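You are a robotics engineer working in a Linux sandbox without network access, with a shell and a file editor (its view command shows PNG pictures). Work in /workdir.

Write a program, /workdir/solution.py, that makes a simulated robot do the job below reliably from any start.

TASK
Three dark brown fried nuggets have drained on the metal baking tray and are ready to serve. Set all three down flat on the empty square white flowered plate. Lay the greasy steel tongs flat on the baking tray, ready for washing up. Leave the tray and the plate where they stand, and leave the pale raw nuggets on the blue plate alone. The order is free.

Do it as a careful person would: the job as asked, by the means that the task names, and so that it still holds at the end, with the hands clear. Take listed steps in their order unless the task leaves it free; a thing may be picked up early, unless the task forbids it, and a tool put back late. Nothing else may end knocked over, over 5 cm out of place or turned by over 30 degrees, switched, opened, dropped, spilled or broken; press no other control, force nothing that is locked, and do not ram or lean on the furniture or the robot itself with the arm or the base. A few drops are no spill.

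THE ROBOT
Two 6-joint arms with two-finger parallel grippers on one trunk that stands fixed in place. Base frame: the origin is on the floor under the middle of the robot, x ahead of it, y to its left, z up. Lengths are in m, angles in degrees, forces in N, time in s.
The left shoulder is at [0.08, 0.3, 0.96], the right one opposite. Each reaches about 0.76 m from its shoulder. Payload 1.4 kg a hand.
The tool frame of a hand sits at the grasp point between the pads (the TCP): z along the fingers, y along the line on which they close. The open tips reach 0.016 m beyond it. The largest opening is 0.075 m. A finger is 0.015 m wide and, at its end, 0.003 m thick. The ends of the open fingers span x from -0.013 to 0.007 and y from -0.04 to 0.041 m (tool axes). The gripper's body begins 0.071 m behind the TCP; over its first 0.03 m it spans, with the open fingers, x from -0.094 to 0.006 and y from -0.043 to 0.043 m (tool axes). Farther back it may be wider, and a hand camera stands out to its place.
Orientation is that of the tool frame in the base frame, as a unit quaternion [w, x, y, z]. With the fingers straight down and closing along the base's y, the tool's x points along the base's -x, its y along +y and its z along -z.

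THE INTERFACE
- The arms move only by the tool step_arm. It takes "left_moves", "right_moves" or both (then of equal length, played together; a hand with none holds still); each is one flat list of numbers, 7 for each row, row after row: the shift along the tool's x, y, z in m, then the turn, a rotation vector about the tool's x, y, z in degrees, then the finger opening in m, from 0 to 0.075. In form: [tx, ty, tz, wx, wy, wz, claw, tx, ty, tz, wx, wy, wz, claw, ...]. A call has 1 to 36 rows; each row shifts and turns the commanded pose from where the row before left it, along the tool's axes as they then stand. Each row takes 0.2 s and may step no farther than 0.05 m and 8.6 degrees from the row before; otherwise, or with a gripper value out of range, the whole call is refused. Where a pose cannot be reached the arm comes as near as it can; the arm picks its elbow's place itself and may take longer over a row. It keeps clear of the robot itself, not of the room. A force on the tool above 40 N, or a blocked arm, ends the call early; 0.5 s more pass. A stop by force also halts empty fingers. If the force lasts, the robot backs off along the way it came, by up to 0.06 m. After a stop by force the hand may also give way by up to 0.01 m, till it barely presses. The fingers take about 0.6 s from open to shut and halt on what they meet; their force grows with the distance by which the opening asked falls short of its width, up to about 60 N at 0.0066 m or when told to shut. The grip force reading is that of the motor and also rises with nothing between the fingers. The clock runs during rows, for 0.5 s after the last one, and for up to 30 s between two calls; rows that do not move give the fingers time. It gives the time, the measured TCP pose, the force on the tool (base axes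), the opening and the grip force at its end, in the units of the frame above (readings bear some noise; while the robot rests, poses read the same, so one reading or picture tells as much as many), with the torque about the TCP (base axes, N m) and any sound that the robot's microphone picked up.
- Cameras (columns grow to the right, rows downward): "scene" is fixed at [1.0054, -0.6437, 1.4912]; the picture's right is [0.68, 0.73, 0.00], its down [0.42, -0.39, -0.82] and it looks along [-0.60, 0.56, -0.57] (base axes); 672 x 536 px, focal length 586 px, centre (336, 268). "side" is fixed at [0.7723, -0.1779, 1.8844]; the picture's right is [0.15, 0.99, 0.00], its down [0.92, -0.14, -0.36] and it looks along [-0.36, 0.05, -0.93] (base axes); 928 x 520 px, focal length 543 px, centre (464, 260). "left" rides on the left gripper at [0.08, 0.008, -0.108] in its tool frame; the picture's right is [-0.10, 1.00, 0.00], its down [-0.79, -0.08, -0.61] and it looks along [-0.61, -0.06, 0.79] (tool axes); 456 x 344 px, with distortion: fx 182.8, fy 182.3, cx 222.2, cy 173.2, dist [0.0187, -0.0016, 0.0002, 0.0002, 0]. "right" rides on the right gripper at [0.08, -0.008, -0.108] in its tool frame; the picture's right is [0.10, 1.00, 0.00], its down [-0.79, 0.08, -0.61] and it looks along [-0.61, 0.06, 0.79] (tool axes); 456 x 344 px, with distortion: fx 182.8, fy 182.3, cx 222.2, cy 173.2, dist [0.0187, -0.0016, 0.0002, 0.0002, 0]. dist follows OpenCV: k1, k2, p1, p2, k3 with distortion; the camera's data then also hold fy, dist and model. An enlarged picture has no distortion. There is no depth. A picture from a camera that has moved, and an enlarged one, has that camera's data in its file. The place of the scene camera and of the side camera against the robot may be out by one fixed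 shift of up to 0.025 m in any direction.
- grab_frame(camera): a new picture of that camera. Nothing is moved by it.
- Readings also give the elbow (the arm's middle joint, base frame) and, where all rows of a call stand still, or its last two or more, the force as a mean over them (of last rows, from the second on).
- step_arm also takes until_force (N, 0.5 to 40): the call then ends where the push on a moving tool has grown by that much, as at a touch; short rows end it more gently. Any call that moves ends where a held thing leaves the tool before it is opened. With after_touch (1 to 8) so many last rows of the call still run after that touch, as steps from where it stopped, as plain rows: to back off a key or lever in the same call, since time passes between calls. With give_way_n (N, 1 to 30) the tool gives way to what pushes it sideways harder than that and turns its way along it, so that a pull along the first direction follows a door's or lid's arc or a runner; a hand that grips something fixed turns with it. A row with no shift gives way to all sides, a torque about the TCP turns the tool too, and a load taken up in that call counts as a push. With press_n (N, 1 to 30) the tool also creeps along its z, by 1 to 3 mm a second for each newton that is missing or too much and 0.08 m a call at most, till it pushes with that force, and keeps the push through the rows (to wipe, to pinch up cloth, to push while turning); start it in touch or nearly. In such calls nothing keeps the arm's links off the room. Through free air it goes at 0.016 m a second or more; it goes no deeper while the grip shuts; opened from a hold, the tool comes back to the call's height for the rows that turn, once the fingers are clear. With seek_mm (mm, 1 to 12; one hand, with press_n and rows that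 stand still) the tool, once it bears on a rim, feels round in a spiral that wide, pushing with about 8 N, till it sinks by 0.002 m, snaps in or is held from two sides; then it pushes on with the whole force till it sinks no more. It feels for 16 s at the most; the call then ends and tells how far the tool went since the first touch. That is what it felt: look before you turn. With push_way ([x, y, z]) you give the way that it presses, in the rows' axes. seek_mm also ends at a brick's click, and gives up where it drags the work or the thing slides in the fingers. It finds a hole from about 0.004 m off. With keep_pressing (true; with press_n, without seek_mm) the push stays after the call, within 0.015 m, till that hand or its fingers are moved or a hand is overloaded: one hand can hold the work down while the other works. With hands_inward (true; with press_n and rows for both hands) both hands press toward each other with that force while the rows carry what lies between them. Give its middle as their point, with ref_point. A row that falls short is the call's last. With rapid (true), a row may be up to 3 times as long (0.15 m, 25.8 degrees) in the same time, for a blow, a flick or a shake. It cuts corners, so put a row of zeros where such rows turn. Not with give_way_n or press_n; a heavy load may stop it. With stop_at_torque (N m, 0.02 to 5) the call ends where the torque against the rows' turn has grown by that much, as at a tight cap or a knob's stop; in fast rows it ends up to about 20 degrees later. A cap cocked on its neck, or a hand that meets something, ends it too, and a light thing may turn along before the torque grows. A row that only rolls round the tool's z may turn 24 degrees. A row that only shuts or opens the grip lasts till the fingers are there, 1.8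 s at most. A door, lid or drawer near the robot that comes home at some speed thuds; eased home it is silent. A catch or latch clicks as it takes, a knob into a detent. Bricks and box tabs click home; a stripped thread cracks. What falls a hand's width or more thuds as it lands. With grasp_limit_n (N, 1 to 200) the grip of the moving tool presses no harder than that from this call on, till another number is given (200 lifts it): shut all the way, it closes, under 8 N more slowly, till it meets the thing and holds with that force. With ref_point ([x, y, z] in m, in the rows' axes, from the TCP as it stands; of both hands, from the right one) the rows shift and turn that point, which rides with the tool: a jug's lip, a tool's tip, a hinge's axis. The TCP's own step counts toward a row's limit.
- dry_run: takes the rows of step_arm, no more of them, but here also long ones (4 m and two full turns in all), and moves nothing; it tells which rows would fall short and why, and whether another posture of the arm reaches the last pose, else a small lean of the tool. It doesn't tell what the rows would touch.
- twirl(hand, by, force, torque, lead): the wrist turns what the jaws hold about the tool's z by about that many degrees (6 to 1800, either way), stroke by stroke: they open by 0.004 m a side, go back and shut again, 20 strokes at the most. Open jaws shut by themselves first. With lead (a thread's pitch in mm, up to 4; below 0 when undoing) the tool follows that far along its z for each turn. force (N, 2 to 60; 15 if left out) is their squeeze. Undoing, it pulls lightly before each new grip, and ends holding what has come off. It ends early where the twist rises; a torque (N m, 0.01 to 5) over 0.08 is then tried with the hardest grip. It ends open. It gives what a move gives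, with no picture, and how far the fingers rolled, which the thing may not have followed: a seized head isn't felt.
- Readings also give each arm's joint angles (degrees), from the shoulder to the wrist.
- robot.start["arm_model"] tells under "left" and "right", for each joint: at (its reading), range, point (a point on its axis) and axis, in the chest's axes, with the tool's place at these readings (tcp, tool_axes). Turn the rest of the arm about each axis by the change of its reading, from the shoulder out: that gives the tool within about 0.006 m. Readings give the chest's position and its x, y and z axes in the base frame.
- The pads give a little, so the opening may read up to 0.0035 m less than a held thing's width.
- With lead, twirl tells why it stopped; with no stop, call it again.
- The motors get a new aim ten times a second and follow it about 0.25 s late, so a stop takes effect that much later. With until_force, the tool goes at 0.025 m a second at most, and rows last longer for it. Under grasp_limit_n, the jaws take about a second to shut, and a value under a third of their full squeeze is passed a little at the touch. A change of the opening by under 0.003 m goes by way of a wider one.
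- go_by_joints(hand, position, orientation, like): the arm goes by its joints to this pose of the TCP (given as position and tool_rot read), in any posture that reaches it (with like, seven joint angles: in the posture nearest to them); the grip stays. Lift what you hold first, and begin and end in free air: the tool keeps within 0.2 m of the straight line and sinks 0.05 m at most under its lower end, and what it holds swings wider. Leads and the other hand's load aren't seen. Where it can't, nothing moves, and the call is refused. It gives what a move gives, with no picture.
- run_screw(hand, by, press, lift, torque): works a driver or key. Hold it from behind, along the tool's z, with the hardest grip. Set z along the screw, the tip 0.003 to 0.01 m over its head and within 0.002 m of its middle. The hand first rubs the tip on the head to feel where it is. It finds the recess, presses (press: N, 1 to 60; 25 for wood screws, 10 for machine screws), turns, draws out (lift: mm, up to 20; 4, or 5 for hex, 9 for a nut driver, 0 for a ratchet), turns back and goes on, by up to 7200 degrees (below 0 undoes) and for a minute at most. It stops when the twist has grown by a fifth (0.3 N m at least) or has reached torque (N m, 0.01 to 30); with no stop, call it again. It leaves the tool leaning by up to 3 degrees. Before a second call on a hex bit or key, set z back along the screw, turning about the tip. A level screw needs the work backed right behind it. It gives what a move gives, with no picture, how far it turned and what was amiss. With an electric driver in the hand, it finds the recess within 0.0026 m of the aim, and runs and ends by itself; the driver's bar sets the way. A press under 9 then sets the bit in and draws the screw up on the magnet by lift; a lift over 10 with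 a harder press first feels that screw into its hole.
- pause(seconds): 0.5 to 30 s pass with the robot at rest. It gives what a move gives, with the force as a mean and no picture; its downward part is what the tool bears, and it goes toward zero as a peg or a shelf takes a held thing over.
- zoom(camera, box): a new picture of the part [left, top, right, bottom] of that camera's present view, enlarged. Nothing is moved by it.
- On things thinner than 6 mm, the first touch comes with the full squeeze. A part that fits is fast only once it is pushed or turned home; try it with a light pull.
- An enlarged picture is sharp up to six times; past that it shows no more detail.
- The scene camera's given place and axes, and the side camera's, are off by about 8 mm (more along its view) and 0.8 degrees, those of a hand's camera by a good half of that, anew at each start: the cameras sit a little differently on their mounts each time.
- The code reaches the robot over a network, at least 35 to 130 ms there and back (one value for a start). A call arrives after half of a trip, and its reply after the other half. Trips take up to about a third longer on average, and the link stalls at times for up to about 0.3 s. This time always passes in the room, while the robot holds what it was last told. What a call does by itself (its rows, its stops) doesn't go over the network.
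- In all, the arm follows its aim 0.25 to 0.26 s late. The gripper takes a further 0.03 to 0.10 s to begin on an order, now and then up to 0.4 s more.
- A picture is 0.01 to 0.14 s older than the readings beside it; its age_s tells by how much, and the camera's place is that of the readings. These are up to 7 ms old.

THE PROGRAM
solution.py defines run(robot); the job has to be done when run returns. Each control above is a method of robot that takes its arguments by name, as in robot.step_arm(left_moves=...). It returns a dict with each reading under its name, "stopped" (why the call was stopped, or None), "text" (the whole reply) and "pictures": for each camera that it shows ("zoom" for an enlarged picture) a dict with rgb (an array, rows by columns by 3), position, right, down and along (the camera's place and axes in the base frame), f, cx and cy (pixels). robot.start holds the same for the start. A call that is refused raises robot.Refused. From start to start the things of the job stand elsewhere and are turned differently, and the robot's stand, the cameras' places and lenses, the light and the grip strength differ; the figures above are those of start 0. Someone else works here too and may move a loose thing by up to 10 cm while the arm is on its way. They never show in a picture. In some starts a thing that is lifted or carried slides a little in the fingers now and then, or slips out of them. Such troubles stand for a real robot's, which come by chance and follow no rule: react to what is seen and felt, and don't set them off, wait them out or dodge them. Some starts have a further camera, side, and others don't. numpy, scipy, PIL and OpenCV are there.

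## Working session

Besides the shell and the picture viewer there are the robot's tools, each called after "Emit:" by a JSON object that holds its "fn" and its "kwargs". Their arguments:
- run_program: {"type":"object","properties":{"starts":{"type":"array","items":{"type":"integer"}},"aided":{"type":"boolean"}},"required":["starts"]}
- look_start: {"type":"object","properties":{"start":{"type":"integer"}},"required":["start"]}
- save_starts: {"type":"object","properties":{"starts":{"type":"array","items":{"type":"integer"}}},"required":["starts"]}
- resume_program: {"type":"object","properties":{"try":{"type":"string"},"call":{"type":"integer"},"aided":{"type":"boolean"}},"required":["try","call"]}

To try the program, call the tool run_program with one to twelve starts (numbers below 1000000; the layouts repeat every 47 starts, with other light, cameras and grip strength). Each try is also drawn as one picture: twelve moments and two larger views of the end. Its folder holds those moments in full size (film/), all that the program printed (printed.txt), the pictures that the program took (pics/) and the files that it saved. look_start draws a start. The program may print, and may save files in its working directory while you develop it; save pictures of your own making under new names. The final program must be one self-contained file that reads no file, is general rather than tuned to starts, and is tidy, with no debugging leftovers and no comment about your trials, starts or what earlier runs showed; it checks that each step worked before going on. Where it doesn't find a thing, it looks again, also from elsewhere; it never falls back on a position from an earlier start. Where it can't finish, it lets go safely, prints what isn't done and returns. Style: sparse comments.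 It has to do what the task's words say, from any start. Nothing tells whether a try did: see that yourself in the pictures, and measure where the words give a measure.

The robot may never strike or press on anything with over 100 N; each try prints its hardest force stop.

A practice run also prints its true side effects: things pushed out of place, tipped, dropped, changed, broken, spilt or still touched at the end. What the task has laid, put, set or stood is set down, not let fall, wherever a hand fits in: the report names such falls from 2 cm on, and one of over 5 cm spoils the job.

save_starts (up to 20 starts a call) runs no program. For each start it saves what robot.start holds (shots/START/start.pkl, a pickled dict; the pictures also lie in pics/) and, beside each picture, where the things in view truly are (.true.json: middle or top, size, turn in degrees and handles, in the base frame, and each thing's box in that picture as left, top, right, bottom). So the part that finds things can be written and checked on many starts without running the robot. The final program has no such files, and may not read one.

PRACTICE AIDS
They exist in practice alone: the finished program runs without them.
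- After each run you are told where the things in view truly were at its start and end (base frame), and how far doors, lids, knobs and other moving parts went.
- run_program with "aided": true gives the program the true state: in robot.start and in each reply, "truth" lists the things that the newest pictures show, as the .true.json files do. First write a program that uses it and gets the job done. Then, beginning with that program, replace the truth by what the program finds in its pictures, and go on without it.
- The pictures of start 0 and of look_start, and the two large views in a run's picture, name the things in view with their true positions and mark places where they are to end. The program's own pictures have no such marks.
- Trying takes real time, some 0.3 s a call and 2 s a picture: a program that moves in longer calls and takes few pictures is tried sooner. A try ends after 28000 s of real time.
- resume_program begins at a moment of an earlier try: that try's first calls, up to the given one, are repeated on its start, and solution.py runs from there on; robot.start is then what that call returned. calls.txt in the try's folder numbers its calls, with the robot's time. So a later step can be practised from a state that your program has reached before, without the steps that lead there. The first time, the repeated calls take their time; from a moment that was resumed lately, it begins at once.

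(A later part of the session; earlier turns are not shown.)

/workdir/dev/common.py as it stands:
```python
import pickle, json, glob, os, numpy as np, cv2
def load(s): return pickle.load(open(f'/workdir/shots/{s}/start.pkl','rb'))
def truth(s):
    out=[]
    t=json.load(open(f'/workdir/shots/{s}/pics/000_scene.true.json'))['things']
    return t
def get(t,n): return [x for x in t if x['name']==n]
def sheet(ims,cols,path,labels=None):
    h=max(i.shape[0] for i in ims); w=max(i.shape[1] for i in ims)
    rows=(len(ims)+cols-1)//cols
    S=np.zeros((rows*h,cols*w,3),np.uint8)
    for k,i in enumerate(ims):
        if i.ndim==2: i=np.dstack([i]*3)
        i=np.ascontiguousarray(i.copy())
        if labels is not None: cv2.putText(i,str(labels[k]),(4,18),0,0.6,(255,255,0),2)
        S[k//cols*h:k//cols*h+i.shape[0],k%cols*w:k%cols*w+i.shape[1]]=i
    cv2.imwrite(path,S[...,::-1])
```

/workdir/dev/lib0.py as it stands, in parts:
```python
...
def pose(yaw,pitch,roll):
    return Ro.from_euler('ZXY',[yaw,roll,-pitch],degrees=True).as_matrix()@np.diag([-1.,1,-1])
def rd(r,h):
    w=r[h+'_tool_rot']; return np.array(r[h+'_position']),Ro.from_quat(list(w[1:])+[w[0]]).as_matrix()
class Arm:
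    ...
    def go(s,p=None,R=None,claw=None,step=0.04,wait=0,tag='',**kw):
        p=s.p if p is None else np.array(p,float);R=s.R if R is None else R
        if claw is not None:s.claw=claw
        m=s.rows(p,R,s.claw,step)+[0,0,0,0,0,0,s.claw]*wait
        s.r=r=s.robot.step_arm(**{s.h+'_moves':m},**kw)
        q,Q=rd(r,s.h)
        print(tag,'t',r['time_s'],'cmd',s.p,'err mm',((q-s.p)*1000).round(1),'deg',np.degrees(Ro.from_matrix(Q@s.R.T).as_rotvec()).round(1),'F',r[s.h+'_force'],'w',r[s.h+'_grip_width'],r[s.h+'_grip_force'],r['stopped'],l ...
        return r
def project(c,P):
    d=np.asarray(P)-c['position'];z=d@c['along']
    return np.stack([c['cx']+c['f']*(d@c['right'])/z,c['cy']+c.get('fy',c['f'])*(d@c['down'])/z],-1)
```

View /workdir/view/a.png

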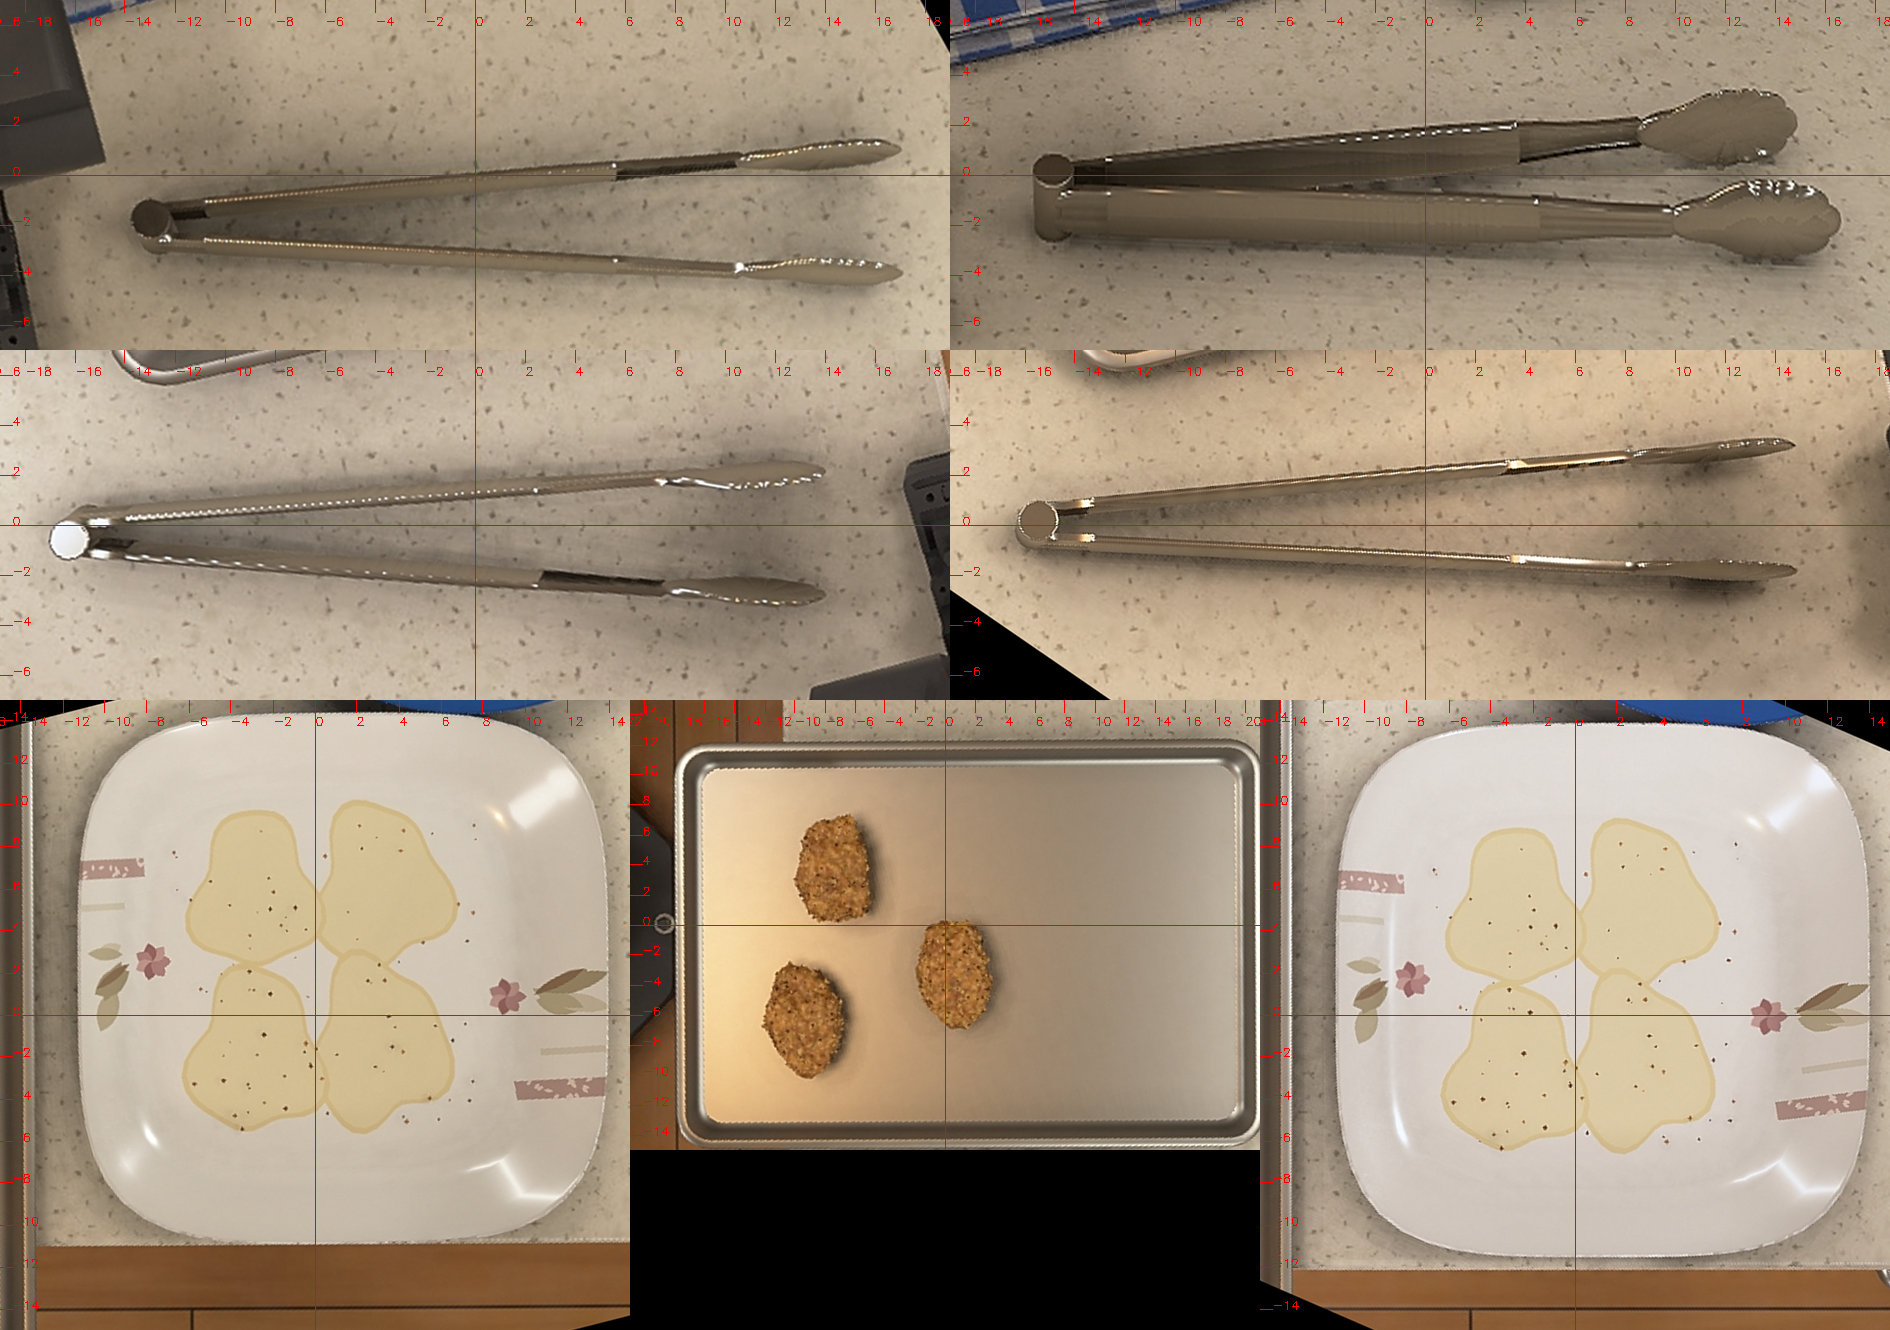

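```bash
cd /workdir; cat >> dev/lib0.py <<'EOF'
def ik(hand,p,R):
    s=1 if hand=='left' else -1
    W=p-0.044*R[:,0]-0.1663*R[:,2]
    d=W-np.array([0.06,0.3*s,0.96])
    az=np.arctan2(d[1],d[0]); er=np.array([np.cos(az),np.sin(az),0]); et=np.array([-er[1],er[0],0])
    z=R[:,2]
    th=np.arctan2(z@er,-z[2]); lat=np.arcsin(np.clip(z@et,-1,1))
    r=np.hypot(d[0],d[1])-0.02-0.074*np.sin(th); h=d[2]+0.074*np.cos(th)
    L=np.hypot(r,h); L1=0.264;L2=0.2522
    c=np.clip((L1*L1+L2*L2-L*L)/(2*L1*L2),-1,1); inner=np.arccos(c)
    q2=np.arctan2(r,h)-np.arccos(np.clip((L1*L1+L*L-L2*L2)/(2*L1*L),-1,1))
    q4=np.pi-inner+np.radians(13.76)
    q5=np.pi-q2-q4-th
    x0=-(np.cos(th)*er+np.array([0,0,np.sin(th)]))
    y0=np.cross(z,x0)
    roll=np.arctan2(R[:,0]@y0,R[:,0]@x0)
    return L,np.degrees([az,q2,q4,q5,lat,roll])
def ok(hand,p,R,Lmax=0.511):
    L,q=ik(hand,p,R)
    return L<Lmax and abs(q[3])<86.5 and abs(q[5])<116 and abs(q[4])<80
def lean(hand,p,R):
    az=np.radians(ik(hand,p,R)[1][0]);ax=np.array([np.sin(az),-np.cos(az),0])
    for a in range(0,70):
        Q=Ro.from_rotvec(ax*np.radians(a)).as_matrix()@R
        if ok(hand,p,Q): return Q
    raise RuntimeError('unreachable',p)
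class Arm2(Arm):
    def rows(s,p,R,claw,step=0.04,turn=7):
        R=lean(s.h,p,R)
        rv=Ro.from_matrix(s.R.T@R).as_rotvec()
        n=int(max(1,np.ceil(np.linalg.norm(p-s.p)/step),np.ceil(np.degrees(np.linalg.norm(rv))/turn)))
        p0,R0=s.p,s.R;out=[]
        for i in range(1,n+1):
            q=p0+(p-p0)*i/n
            out+=Arm.rows(s,q,lean(s.h,q,R0@Ro.from_rotvec(rv*i/n).as_matrix()),claw,0.049,8.5)
        return out
    def sync(s): s.p,s.R=rd(s.r,s.h)
def tr(robot,name,cam='side'):
    r=robot.grab_frame(camera=cam);return [t for t in r['truth'] if t['name']==name]
def brief(t): return {k:t[k] for k in('centre','yaw','tilt','foot_top_z')}
def snap(robot,P,h=0.2,cam='scene'):
    c=robot.start['pictures'][cam];u=project(c,P);h=c['f']/np.linalg.norm(P-c['position'])*h;H,W=c['rgb'].shape[:2]
    u=np.clip(u,[h,h*.8],[W-h,H-h*.8])
    return robot.zoom(camera=cam,box=[int(max(0,u[0]-h)),int(max(0,u[1]-h*.8)),int(min(W,u[0]+h)),int(min(H,u[1]+h*.8))])
EOF
cat dev/lib0.py > solution.py; cat >> solution.py <<'EOF'
def run(robot):
    a=Arm2(robot,'left')
    t=[t for t in robot.start['truth'] if t['name']=='tongs'][0]
    y=t['yaw']; hinge=abs(y)<90
    if not hinge:y=(y+360)%360-180
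    u=np.array([np.cos(np.radians(y)),np.sin(np.radians(y)),0])
    g=np.array(t['centre'])-u*(0.1535-0.04);g[2]=0.928
    for pitch in range(0,50):
        R=pose(y,pitch,0)
        if ok('left',g,R) and ok('left',g+[0,0,0.05],R):break
    print('hinge near',hinge,'pitch',pitch)
    a.go([a.p[0]-0.03,a.p[1],1.02])
    a.go(g+[0,0,0.05],R)
    robot.grab_frame(camera='left')
    a.go(g+[0,0,0.012],step=0.02)
    robot.grab_frame(camera='left')
    for i in range(8): a.go(a.p+[0,0,-0.003],wait=1)
    a.go(a.p+[0,0,0.02]);a.go(a.p+[0,0,-0.025],step=0.003,until_force=4,tag='uf');a.sync()
    a.go(a.p+[0,0,0.004])
    snap(robot,g)
    a.go(claw=0,wait=3)
    print(brief(tr(robot,'tongs')[0]))
    for i in range(4):
        a.go(a.p+[0,0,0.012],step=0.006);print(brief(tr(robot,'tongs')[0]))
    snap(robot,g+u*0.1);robot.grab_frame(camera='left')
    for i in range(2):
        robot.pause(seconds=4);print(brief(tr(robot,'tongs')[0]))
    a.go(a.p+[-0.08,-0.06,0],step=0.02);print(brief(tr(robot,'tongs')[0]))
    snap(robot,g)
EOF
cat > dev/pics.py <<'EOF'
import sys
from common import *
fs=[]
for d in sys.argv[2:]:
    fs+=[f for f in sorted(glob.glob(f'/workdir/runs/{d}/pics/*.png')) if '/000_' not in f and any(k in os.path.basename(f) for k in sys.argv[1].split(','))]
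sheet([cv2.resize(cv2.imread(f)[...,::-1],(440,340),interpolation=cv2.INTER_AREA) for f in fs],4 if len(fs)!=6 else 3,'/workdir/view/a.png',[os.path.basename(f)[:-4] for f in fs])
EOF
```

```text
(no output)
```

Emit:
{"fn": "run_program", "kwargs": {"starts": [7,21], "aided": true}}

```text
start 7: the program ran to its end; ended at 34 s after 36 calls; force stops 0; side effects: tongs is still touched; tongs/arm is still touched; picture: runs/008_start7/film.png
truly, at the start (base frame, m): fried chicken nugget middle [0.49, -0.13, 0.934], turned -90.0 degrees; nugget plate top [0.605, -0.36, 0.919], turned -90.0 degrees; fried chicken nugget middle [0.51, -0.03, 0.933], turned -90.0 degrees; fried chicken nugget middle [0.59, -0.1, 0.933], turned -90.0 degrees; tongs middle [0.765, 0.13, 0.928], turned 7.0 degrees; baking sheet top [0.6, -0.08, 0.918], turned 0.0 degrees; tea towel middle [0.599, 0.46, 0.917]; square flowered plate middle [0.605, -0.36, 0.929], turned -90.0 degrees; baking tray middle [0.6, -0.08, 0.923], turned 0.0 degrees; kitchen scale tare button middle [0.769, 0.325, 0.933], slid to -0.0 (shut 0.0, open 0.002); left cupboard door middle [0.522, 0.195, 0.513], turned to 0.0 degrees (shut 0.0, open 108.0); right cupboard door middle [0.522, -0.261, 0.513], turned to 0.0 degrees (shut 0.0, open 108.0)
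truly, at the end (base frame, m): fried chicken nugget middle [0.49, -0.13, 0.934], turned -90.0 degrees; nugget plate top [0.605, -0.36, 0.919], turned -90.0 degrees; fried chicken nugget middle [0.51, -0.03, 0.933], turned -90.0 degrees; fried chicken nugget middle [0.59, -0.1, 0.933], turned -90.0 degrees; tongs middle [0.678, 0.073, 0.941], turned 2.0 degrees; baking sheet top [0.6, -0.08, 0.918], turned 0.0 degrees; baking tray middle [0.6, -0.08, 0.923], turned 0.0 degrees; square flowered plate middle [0.605, -0.36, 0.929], turned -90.0 degrees; kitchen scale tare button middle [0.769, 0.325, 0.933], slid to -0.0 (shut 0.0, open 0.002); tea towel middle [0.599, 0.46, 0.917]; skimmer middle [0.98, 0.0, 0.923], turned 0.0 degrees; right cupboard door middle [0.522, -0.261, 0.513], turned to 0.0 degrees (shut 0.0, open 108.0); kitchen scale middle [0.855, 0.38, 0.923], turned -90.0 degrees
truly, parts that move: kitchen scale tare button slides from 0 (shut) to 2 (open) mm: -0 at the start, -0 to -0 on the way, -0 at the end; left cupboard door turns from 0 (shut) to 108 (open) degrees: 0 at the start, 0 to 0 on the way, 0 at the end; right cupboard door turns from 0 (shut) to 108 (open) degrees: 0 at the start, 0 to 0 on the way, 0 at the end
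 mm [1.  1.1 7.1] deg [ 0.1 -0.4  0.2] F [6.1, -3.8, 4.1] w 0.0751 0.1 None []
 t 9.9 cmd [0.6523 0.1162 0.925 ] err mm [0.9 0.8 9.9] deg [ 0.2 -0.9  0.4] F [6.4, -3.2, 5.4] w 0.0751 0.1 None []
 t 10.9 cmd [0.6523 0.1162 0.922 ] err mm [ 1.5  0.9 12.5] deg [ 0.4 -1.   0.6] F [6.4, -3.7, 5.8] w 0.0751 0.0 None []
 t 11.9 cmd [0.6523 0.1162 0.919 ] err mm [ 1.3  1.5 15.1] deg [ 0.5 -1.3  0.7] F [6.1, -3.3, 7.2] w 0.0751 0.0 None []
 t 12.8 cmd [0.6523 0.1162 0.916 ] err mm [ 1.3  1.5 17.9] deg [ 0.7 -1.4  0.8] F [5.7, -3.6, 6.2] w 0.0751 0.1 None []
 t 13.6 cmd [0.6523 0.1162 0.936 ] err mm [-2.1  0.8  5.4] deg [ 0.5 -0.5  0.3] F [-11.7, 5.0, -3.0] w 0.0751 0.1 None []
uf t 14.8 cmd [0.6523 0.1162 0.911 ] err mm [-2.4  0.2 27. ] deg [0.6 0.  0.1] F [-5.6, 3.0, -2.4] w 0.0751 0.2 stopped in row 3 (left hand): the force on the tool changed by as much as was asked; the commanded pose now lies on the row's line, as far along as the tool got []
 t 15.5 cmd [0.6499 0.1164 0.942 ] err mm [ 1.6 -0.6  6.9] deg [-0.4 -0.6 -0.1] F [-6.7, 2.6, -1.5] w 0.0751 0.1 None []
 t 17.4 cmd [0.6499 0.1164 0.942 ] err mm [ 1.6 -0.8  7. ] deg [-0.4 -0.6 -0.1] F [-3.2, 0.9, 0.0] w 0.0141 59.6 None []
{'centre': [0.766, 0.129, 0.928], 'yaw': 3.0, 'tilt': 2, 'foot_top_z': [0.91, 0.946]}
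 t 18.7 cmd [0.6499 0.1164 0.954 ] err mm [-1.9  0.8 -0.3] deg [-0.1  0.7 -0.2] F [-9.9, 4.3, -3.6] w 0.0141 59.1 None []
{'centre': [0.762, 0.131, 0.93], 'yaw': 3.0, 'tilt': 1, 'foot_top_z': [0.914, 0.946]}
 t 20.0 cmd [0.6499 0.1164 0.966 ] err mm [-4.6  1.6 -6.8] deg [ 0.3  1.9 -0.3] F [-8.2, 2.9, -3.8] w 0.0141 59.0 None []
{'centre': [0.758, 0.132, 0.933], 'yaw': 3.0, 'tilt': 1, 'foot_top_z': [0.914, 0.952]}
 t 21.4 cmd [0.6499 0.1164 0.978 ] err mm [-4.1  0.5 -5.8] deg [ 0.1  2.3 -0.5] F [2.1, -1.1, -1.2] w 0.0141 59.0 None []
{'centre': [0.758, 0.13, 0.944], 'yaw': 2.0, 'tilt': 2, 'foot_top_z': [0.924, 0.965]}
 t 22.8 cmd [0.6499 0.1164 0.99  ] err mm [ -4.    0.2 -15.8] deg [ 0.4  3.3 -0.4] F [-7.2, 2.5, -3.8] w 0.0141 59.0 None []
{'centre': [0.758, 0.13, 0.946], 'yaw': 3.0, 'tilt': 2, 'foot_top_z': [0.925, 0.967]}
{'centre': [0.758, 0.13, 0.946], 'yaw': 3.0, 'tilt': 2, 'foot_top_z': [0.925, 0.967]}
{'centre': [0.758, 0.13, 0.946], 'yaw': 3.0, 'tilt': 2, 'foot_top_z': [0.925, 0.967]}
 t 34.0 cmd [0.5699 0.0564 0.99  ] err mm [ -4.6   1.4 -17.9] deg [ 0.7  4.  -0.9] F [9.5, -6.3, 2.1] w 0.0141 59.2 None []
{'centre': [0.678, 0.073, 0.941], 'yaw': 2.0, 'tilt': 3, 'foot_top_z': [0.918, 0.965]}

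start 21: the program ran to its end; ended at 39 s after 36 calls; force stops 0; side effects: tongs is still touched; tongs/arm is still touched; picture: runs/008_start21/film.png
truly, at the start (base frame, m): fried chicken nugget middle [0.49, -0.08, 0.934], turned -90.0 degrees; nugget plate top [0.589, -0.309, 0.919], turned -91.0 degrees; fried chicken nugget middle [0.51, 0.02, 0.933], turned -90.0 degrees; fried chicken nugget middle [0.59, -0.05, 0.933], turned -90.0 degrees; tongs middle [0.763, 0.185, 0.928], turned -179.0 degrees; baking sheet top [0.6, -0.03, 0.918], turned 0.0 degrees; square flowered plate middle [0.589, -0.309, 0.929], turned -91.0 degrees; tea towel middle [0.599, 0.51, 0.917]; kitchen scale tare button middle [0.769, 0.375, 0.933], slid to -0.0 (shut 0.0, open 0.002); baking tray middle [0.6, -0.03, 0.923], turned 0.0 degrees; left cupboard door middle [0.522, 0.245, 0.513], turned to 0.0 degrees (shut 0.0, open 108.0); right cupboard door middle [0.522, -0.211, 0.513], turned to 0.0 degrees (shut 0.0, open 108.0)
truly, at the end (base frame, m): fried chicken nugget middle [0.49, -0.08, 0.934], turned -90.0 degrees; nugget plate top [0.589, -0.309, 0.919], turned -91.0 degrees; fried chicken nugget middle [0.51, 0.02, 0.933], turned -90.0 degrees; fried chicken nugget middle [0.59, -0.05, 0.933], turned -90.0 degrees; tongs middle [0.676, 0.126, 0.947], turned 175.0 degrees; baking sheet top [0.6, -0.03, 0.918], turned 0.0 degrees; baking tray middle [0.6, -0.03, 0.923], turned 0.0 degrees; square flowered plate middle [0.589, -0.309, 0.929], turned -91.0 degrees; kitchen scale tare button middle [0.769, 0.375, 0.933], slid to -0.0 (shut 0.0, open 0.002); tea towel middle [0.599, 0.51, 0.917]; skimmer middle [0.98, 0.05, 0.923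], turned 0.0 degrees; kitchen scale middle [0.855, 0.43, 0.923], turned -90.0 degrees; right cupboard door middle [0.522, -0.211, 0.513], turned to 0.0 degrees (shut 0.0, open 108.0)
truly, parts that move: kitchen scale tare button slides from 0 (shut) to 2 (open) mm: -0 at the start, -0 to -0 on the way, -0 at the end; left cupboard door turns from 0 (shut) to 108 (open) degrees: 0 at the start, 0 to 0 on the way, 0 at the end; right cupboard door turns from 0 (shut) to 108 (open) degrees: 0 at the start, 0 to 0 on the way, 0 at the end
] deg [ 0.1  0.2 -0.3] F [7.5, -1.8, 3.3] w 0.0753 0.1 None []
 t 9.9 cmd [0.6495 0.183  0.925 ] err mm [-0.4  0.9  4.4] deg [ 0.2 -0.2 -0.2] F [6.1, -1.6, 3.9] w 0.0753 0.1 None []
 t 10.8 cmd [0.6495 0.183  0.922 ] err mm [-0.4  1.2  7.2] deg [ 0.2 -0.5 -0.2] F [4.3, -2.1, 4.1] w 0.0753 0.0 None []
 t 11.8 cmd [0.6495 0.183  0.919 ] err mm [-0.   1.3  9.8] deg [ 0.3 -0.6 -0. ] F [5.3, -1.5, 4.4] w 0.0753 0.1 None []
 t 12.8 cmd [0.6495 0.183  0.916 ] err mm [ 0.2  1.7 12.5] deg [ 0.4 -0.7  0.1] F [3.6, -1.6, 5.1] w 0.0753 0.0 None []
 t 13.6 cmd [0.6495 0.183  0.936 ] err mm [-0.9  1.6  2.5] deg [ 0.6 -0.3  0.1] F [-10.9, 2.9, -2.9] w 0.0753 0.1 None []
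uf t 14.8 cmd [0.6495 0.183  0.911 ] err mm [-2.   1.8 27.7] deg [0.6 0.1 0.1] F [-6.3, 2.2, -2.0] w 0.0753 0.1 stopped in row 3 (left hand): the force on the tool changed by as much as was asked; the commanded pose now lies on the row's line, as far along as the tool got []
 t 15.6 cmd [0.6475 0.1848 0.9427] err mm [ 2.  -0.4  3.1] deg [-0.2 -0.6 -0.1] F [-9.4, 2.5, -2.6] w 0.0753 0.1 None []
 t 21.9 cmd [0.6475 0.1848 0.9427] err mm [ 2.1 -0.5  4.7] deg [-0.1 -0.5  0.1] F [-8.1, 0.7, -0.4] w 0.0076 22.8 None []
{'centre': [0.764, 0.189, 0.928], 'yaw': 176.0, 'tilt': 2, 'foot_top_z': [0.91, 0.945]}
 t 23.2 cmd [0.6475 0.1848 0.9547] err mm [-1.   0.2 -1.6] deg [-0.   0.6  0. ] F [-7.7, 1.4, -2.5] w 0.0076 22.9 None []
{'centre': [0.761, 0.189, 0.931], 'yaw': 176.0, 'tilt': 3, 'foot_top_z': [0.91, 0.951]}
 t 24.6 cmd [0.6475 0.1848 0.9667] err mm [-4.7  1.8 -6.8] deg [0.2 1.7 0.1] F [-0.7, 1.2, -1.0] w 0.0076 22.8 None []
{'centre': [0.756, 0.19, 0.934], 'yaw': 176.0, 'tilt': 4, 'foot_top_z': [0.91, 0.958]}
 t 25.9 cmd [0.6475 0.1848 0.9787] err mm [-5.8  1.1 -7.1] deg [ 0.2  2.1 -0.2] F [-8.0, 2.0, -3.4] w 0.0076 23.1 None []
{'centre': [0.755, 0.189, 0.945], 'yaw': 176.0, 'tilt': 4, 'foot_top_z': [0.921, 0.97]}
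 t 27.2 cmd [0.6475 0.1848 0.9907] err mm [ -5.9  -0.3 -14.4] deg [ 0.2  3.  -0.2] F [0.5, 0.8, -1.6] w 0.0076 22.8 None []
{'centre': [0.754, 0.188, 0.949], 'yaw': 176.0, 'tilt': 4, 'foot_top_z': [0.924, 0.975]}
{'centre': [0.755, 0.188, 0.949], 'yaw': 176.0, 'tilt': 4, 'foot_top_z': [0.924, 0.975]}
{'centre': [0.755, 0.188, 0.949], 'yaw': 176.0, 'tilt': 4, 'foot_top_z': [0.924, 0.975]}
 t 38.6 cmd [0.5675 0.1248 0.9907] err mm [ -4.2   0.1 -15.3] deg [ 0.2  3.4 -0.9] F [8.9, -3.6, 1.3] w 0.0076 23.0 None []
{'centre': [0.676, 0.126, 0.947], 'yaw': 175.0, 'tilt': 5, 'foot_top_z': [0.92, 0.974]}
```

```bash
cd /workdir; head -8 runs/008_start7/printed.txt | cut -c1-150; head -8 runs/008_start21/printed.txt | cut -c1-150; cd dev; python3 pics.py left,zoom 008_start7 008_start21
```

```text
hinge near True pitch 49
 t 1.5 cmd [0.3675 0.2976 1.02  ] err mm [-1.3 -1.2 -4.5] deg [ 0.   1.  -0.2] F [-0.2, -0.6, -2.9] w 0.0751 0.0 None []
 t 4.0 cmd [0.6523 0.1162 0.978 ] err mm [0.1 0.7 4. ] deg [ 0.  -0.1 -0.1] F [-2.7, 1.3, -1.5] w 0.0751 0.1 None []
 t 5.0 cmd [0.6523 0.1162 0.94  ] err mm [ 0.7 -0.3 -3.2] deg [ 0.1  0.4 -0.1] F [11.6, -4.2, 0.6] w 0.0751 0.0 None []
 t 6.1 cmd [0.6523 0.1162 0.937 ] err mm [ 0.9  0.4 -1.3] deg [0.2 0.2 0. ] F [8.7, -3.7, 4.2] w 0.0751 0.0 None []
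 t 7.0 cmd [0.6523 0.1162 0.934 ] err mm [1.  0.8 1.6] deg [ 0.2 -0.   0.1] F [7.2, -3.4, 4.1] w 0.0751 0.1 None []
 t 8.0 cmd [0.6523 0.1162 0.931 ] err mm [0.9 0.7 4.4] deg [ 0.2 -0.2  0.1] F [7.2, -3.1, 4.2] w 0.0751 0.0 None []
 t 9.0 cmd [0.6523 0.1162 0.928 ] err mm [1.  1.1 7.1] deg [ 0.1 -0.4  0.2] F [6.1, -3.8, 4.1] w 0.0751 0.1 None []
hinge near False pitch 42
 t 1.5 cmd [0.3668 0.2975 1.02  ] err mm [ 0.   0.5 -5.4] deg [-0.1  0.9  0.1] F [-0.6, -0.4, -3.6] w 0.0753 0.0 None []
 t 3.7 cmd [0.6495 0.183  0.978 ] err mm [-2.5  0.9  6.4] deg [ 0.  -0.1 -0.4] F [-13.5, 4.4, -4.0] w 0.0753 0.0 None []
 t 4.8 cmd [0.6495 0.183  0.94  ] err mm [-0.3  0.7 -7.3] deg [ 0.2  0.7 -0.3] F [8.9, -3.0, 2.8] w 0.0753 0.1 None []
 t 5.9 cmd [0.6495 0.183  0.937 ] err mm [-0.1  0.7 -6.6] deg [ 0.2  0.8 -0.3] F [6.1, -0.5, 0.9] w 0.0753 0.0 None []
 t 6.9 cmd [0.6495 0.183  0.934 ] err mm [-0.1  0.4 -4.1] deg [ 0.2  0.5 -0.3] F [7.2, -0.8, 2.0] w 0.0753 0.0 None []
 t 7.9 cmd [0.6495 0.183  0.931 ] err mm [-0.3  1.3 -1.5] deg [ 0.1  0.2 -0.3] F [1.2, 0.2, 0.9] w 0.0753 0.1 None []
 t 8.8 cmd [0.6495 0.183  0.928 ] err mm [-0.3  1.1  1.6] deg [ 0.1  0.2 -0.3] F [7.5, -1.8, 3.3] w 0.0753 0.1 None []
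```

View /workdir/view/a.png

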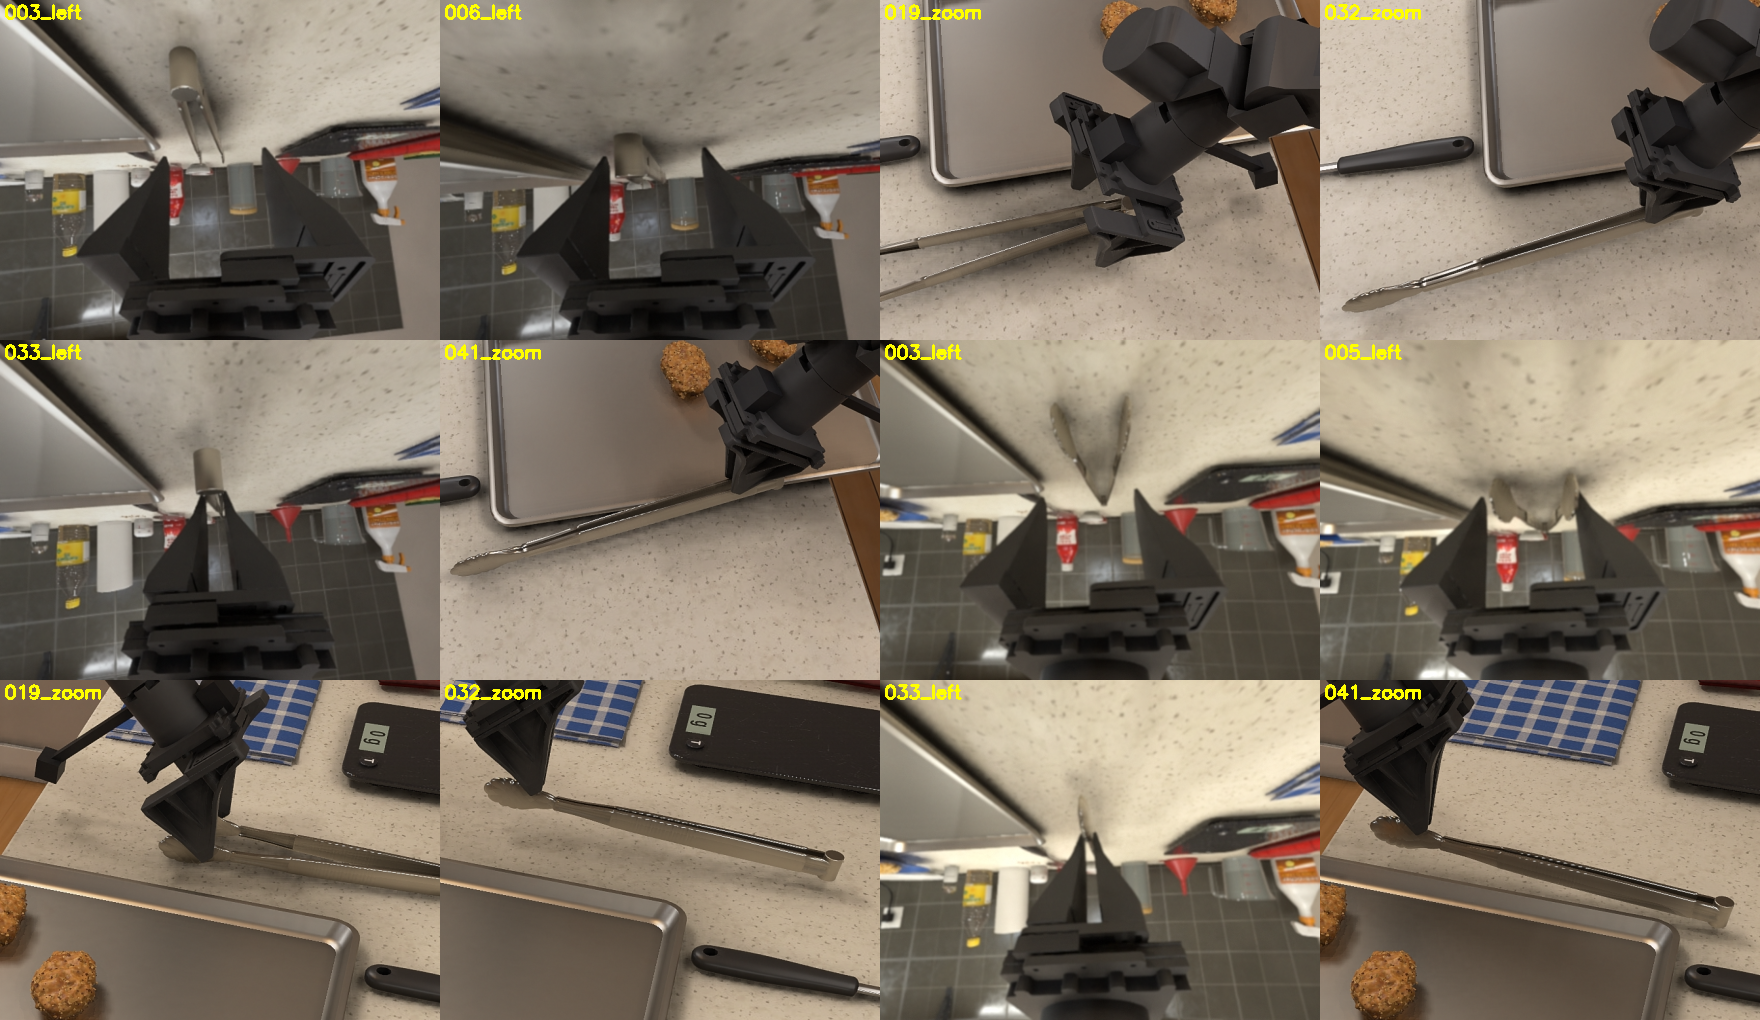

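```bash
cd /workdir
cd dev; python3 -c "
from common import *
from lib0 import *
def mp(g,ys,rolls=(0,)):
    for pitch in range(0,60):
        for y in ys:
          for ro in rolls:
            if ok('left',g,pose(y,pitch,ro),0.513): return pitch
    return 99
for s in range(47):
    T=truth(s);t=get(T,'tongs')[0];tr=np.array(get(T,'baking tray')[0]['centre'])
    y=t['yaw']; hinge=abs(y)<90
    if not hinge:y=(y+360)%360-180
    u=np.array([np.cos(np.radians(y)),np.sin(np.radians(y)),0])
    out=[];o2=[]
    for d in [0.02,0.04,0.08,0.12]:
        g=np.array(t['centre'])-u*(0.1535-d);g[2]=0.931
        out.append(mp(g,[y]))
        if d==0.02: x=mp(g,[y,y-8,y+8],(-6,0,6))
        g=tr+[-0.1535,0.07,0]+d*np.array([np.cos(.35),-np.sin(.35),0]);g[2]=0.935
        o2.append(mp(g,[-20]))
    if out[1]>22 or o2[1]>25: print(s,'hinge' if hinge else 'tips ',y,out,x,'place',o2)
"
```

```text
0 hinge 23.0 [25, 29, 36, 44] 18 place [2, 6, 14, 23]
3 tips  -9.0 [1, 4, 12, 21] 0 place [26, 30, 39, 47]
6 tips  1.0 [26, 30, 39, 48] 25 place [18, 23, 31, 40]
7 hinge 7.0 [39, 43, 52, 99] 36 place [18, 23, 31, 40]
10 hinge -8.0 [30, 35, 43, 52] 29 place [26, 30, 39, 47]
12 hinge 1.0 [23, 28, 36, 45] 22 place [0, 3, 10, 19]
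19 tips  24.0 [19, 24, 32, 41] 16 place [0, 3, 10, 19]
21 tips  1.0 [33, 37, 46, 55] 31 place [11, 16, 25, 33]
32 tips  -12.0 [16, 21, 29, 38] 15 place [34, 39, 47, 57]
35 tips  -1.0 [36, 40, 49, 59] 35 place [26, 30, 39, 47]
37 hinge -16.0 [19, 23, 32, 40] 18 place [18, 23, 31, 40]
38 hinge 24.0 [53, 56, 99, 99] 44 place [34, 39, 47, 57]
40 tips  5.0 [52, 56, 99, 99] 47 place [35, 39, 47, 56]
42 hinge -7.0 [47, 51, 99, 99] 46 place [34, 39, 47, 57]
```

```bash
cd /workdir/dev; cat > p0.py <<'EOF'
from common import *
from lib0 import project
def rect(c,z,x0=0.25,x1=1.0,y0=-0.7,y1=0.6,res=0.002):
    X,Y=np.meshgrid(np.arange(x0,x1,res),np.arange(y0,y1,res),indexing='ij')
    uv=project(c,np.dstack([X,Y,0*X+z])).astype(np.float32)
    H,W=c['rgb'].shape[:2]
    return cv2.remap(c['rgb'],uv[...,0]-.5,uv[...,1]-.5,cv2.INTER_LINEAR),(uv[...,0]>1)&(uv[...,0]<W-1)&(uv[...,1]>1)&(uv[...,1]<H-1),X,Y
if __name__=='__main__':
    ims=[]
    for s,cam in [(0,'side'),(1,'scene'),(6,'scene'),(11,'side'),(10,'scene'),(19,'scene')]:
        c=load(s)['pictures'][cam]
        im,ok,X,Y=rect(c,0.933,0.3,0.9,-0.6,0.45)
        L=np.log(cv2.GaussianBlur(im.astype(np.float32),(0,0),0.8)+6)
        u=L[...,0]-L[...,2];v=L[...,0]-L[...,1]
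        g=np.log(im.astype(np.float32)[...,1]+6);hp=g-cv2.GaussianBlur(g,(0,0),1.5)
        gx=cv2.Sobel(g,5,1,0)/8;gy=cv2.Sobel(g,5,0,1)/8;b=lambda a:cv2.GaussianBlur(a,(0,0),2.5)
        a,bb,cc=b(gx*gx),b(gx*gy),b(gy*gy);lam=np.sqrt(np.maximum((a+cc)/2-np.sqrt((a-cc)**2/4+bb*bb),0))
        f=lambda a,lo,hi:cv2.applyColorMap(np.clip((a-lo)/(hi-lo)*255,0,255).astype(np.uint8),cv2.COLORMAP_TURBO)[...,::-1]
        ims+=[im,f(u,0,1.6),f(lam,0,0.08)]
    sheet(ims,3,'../view/a.png')
EOF
python3 p0.py
```

```text
(no output)
```

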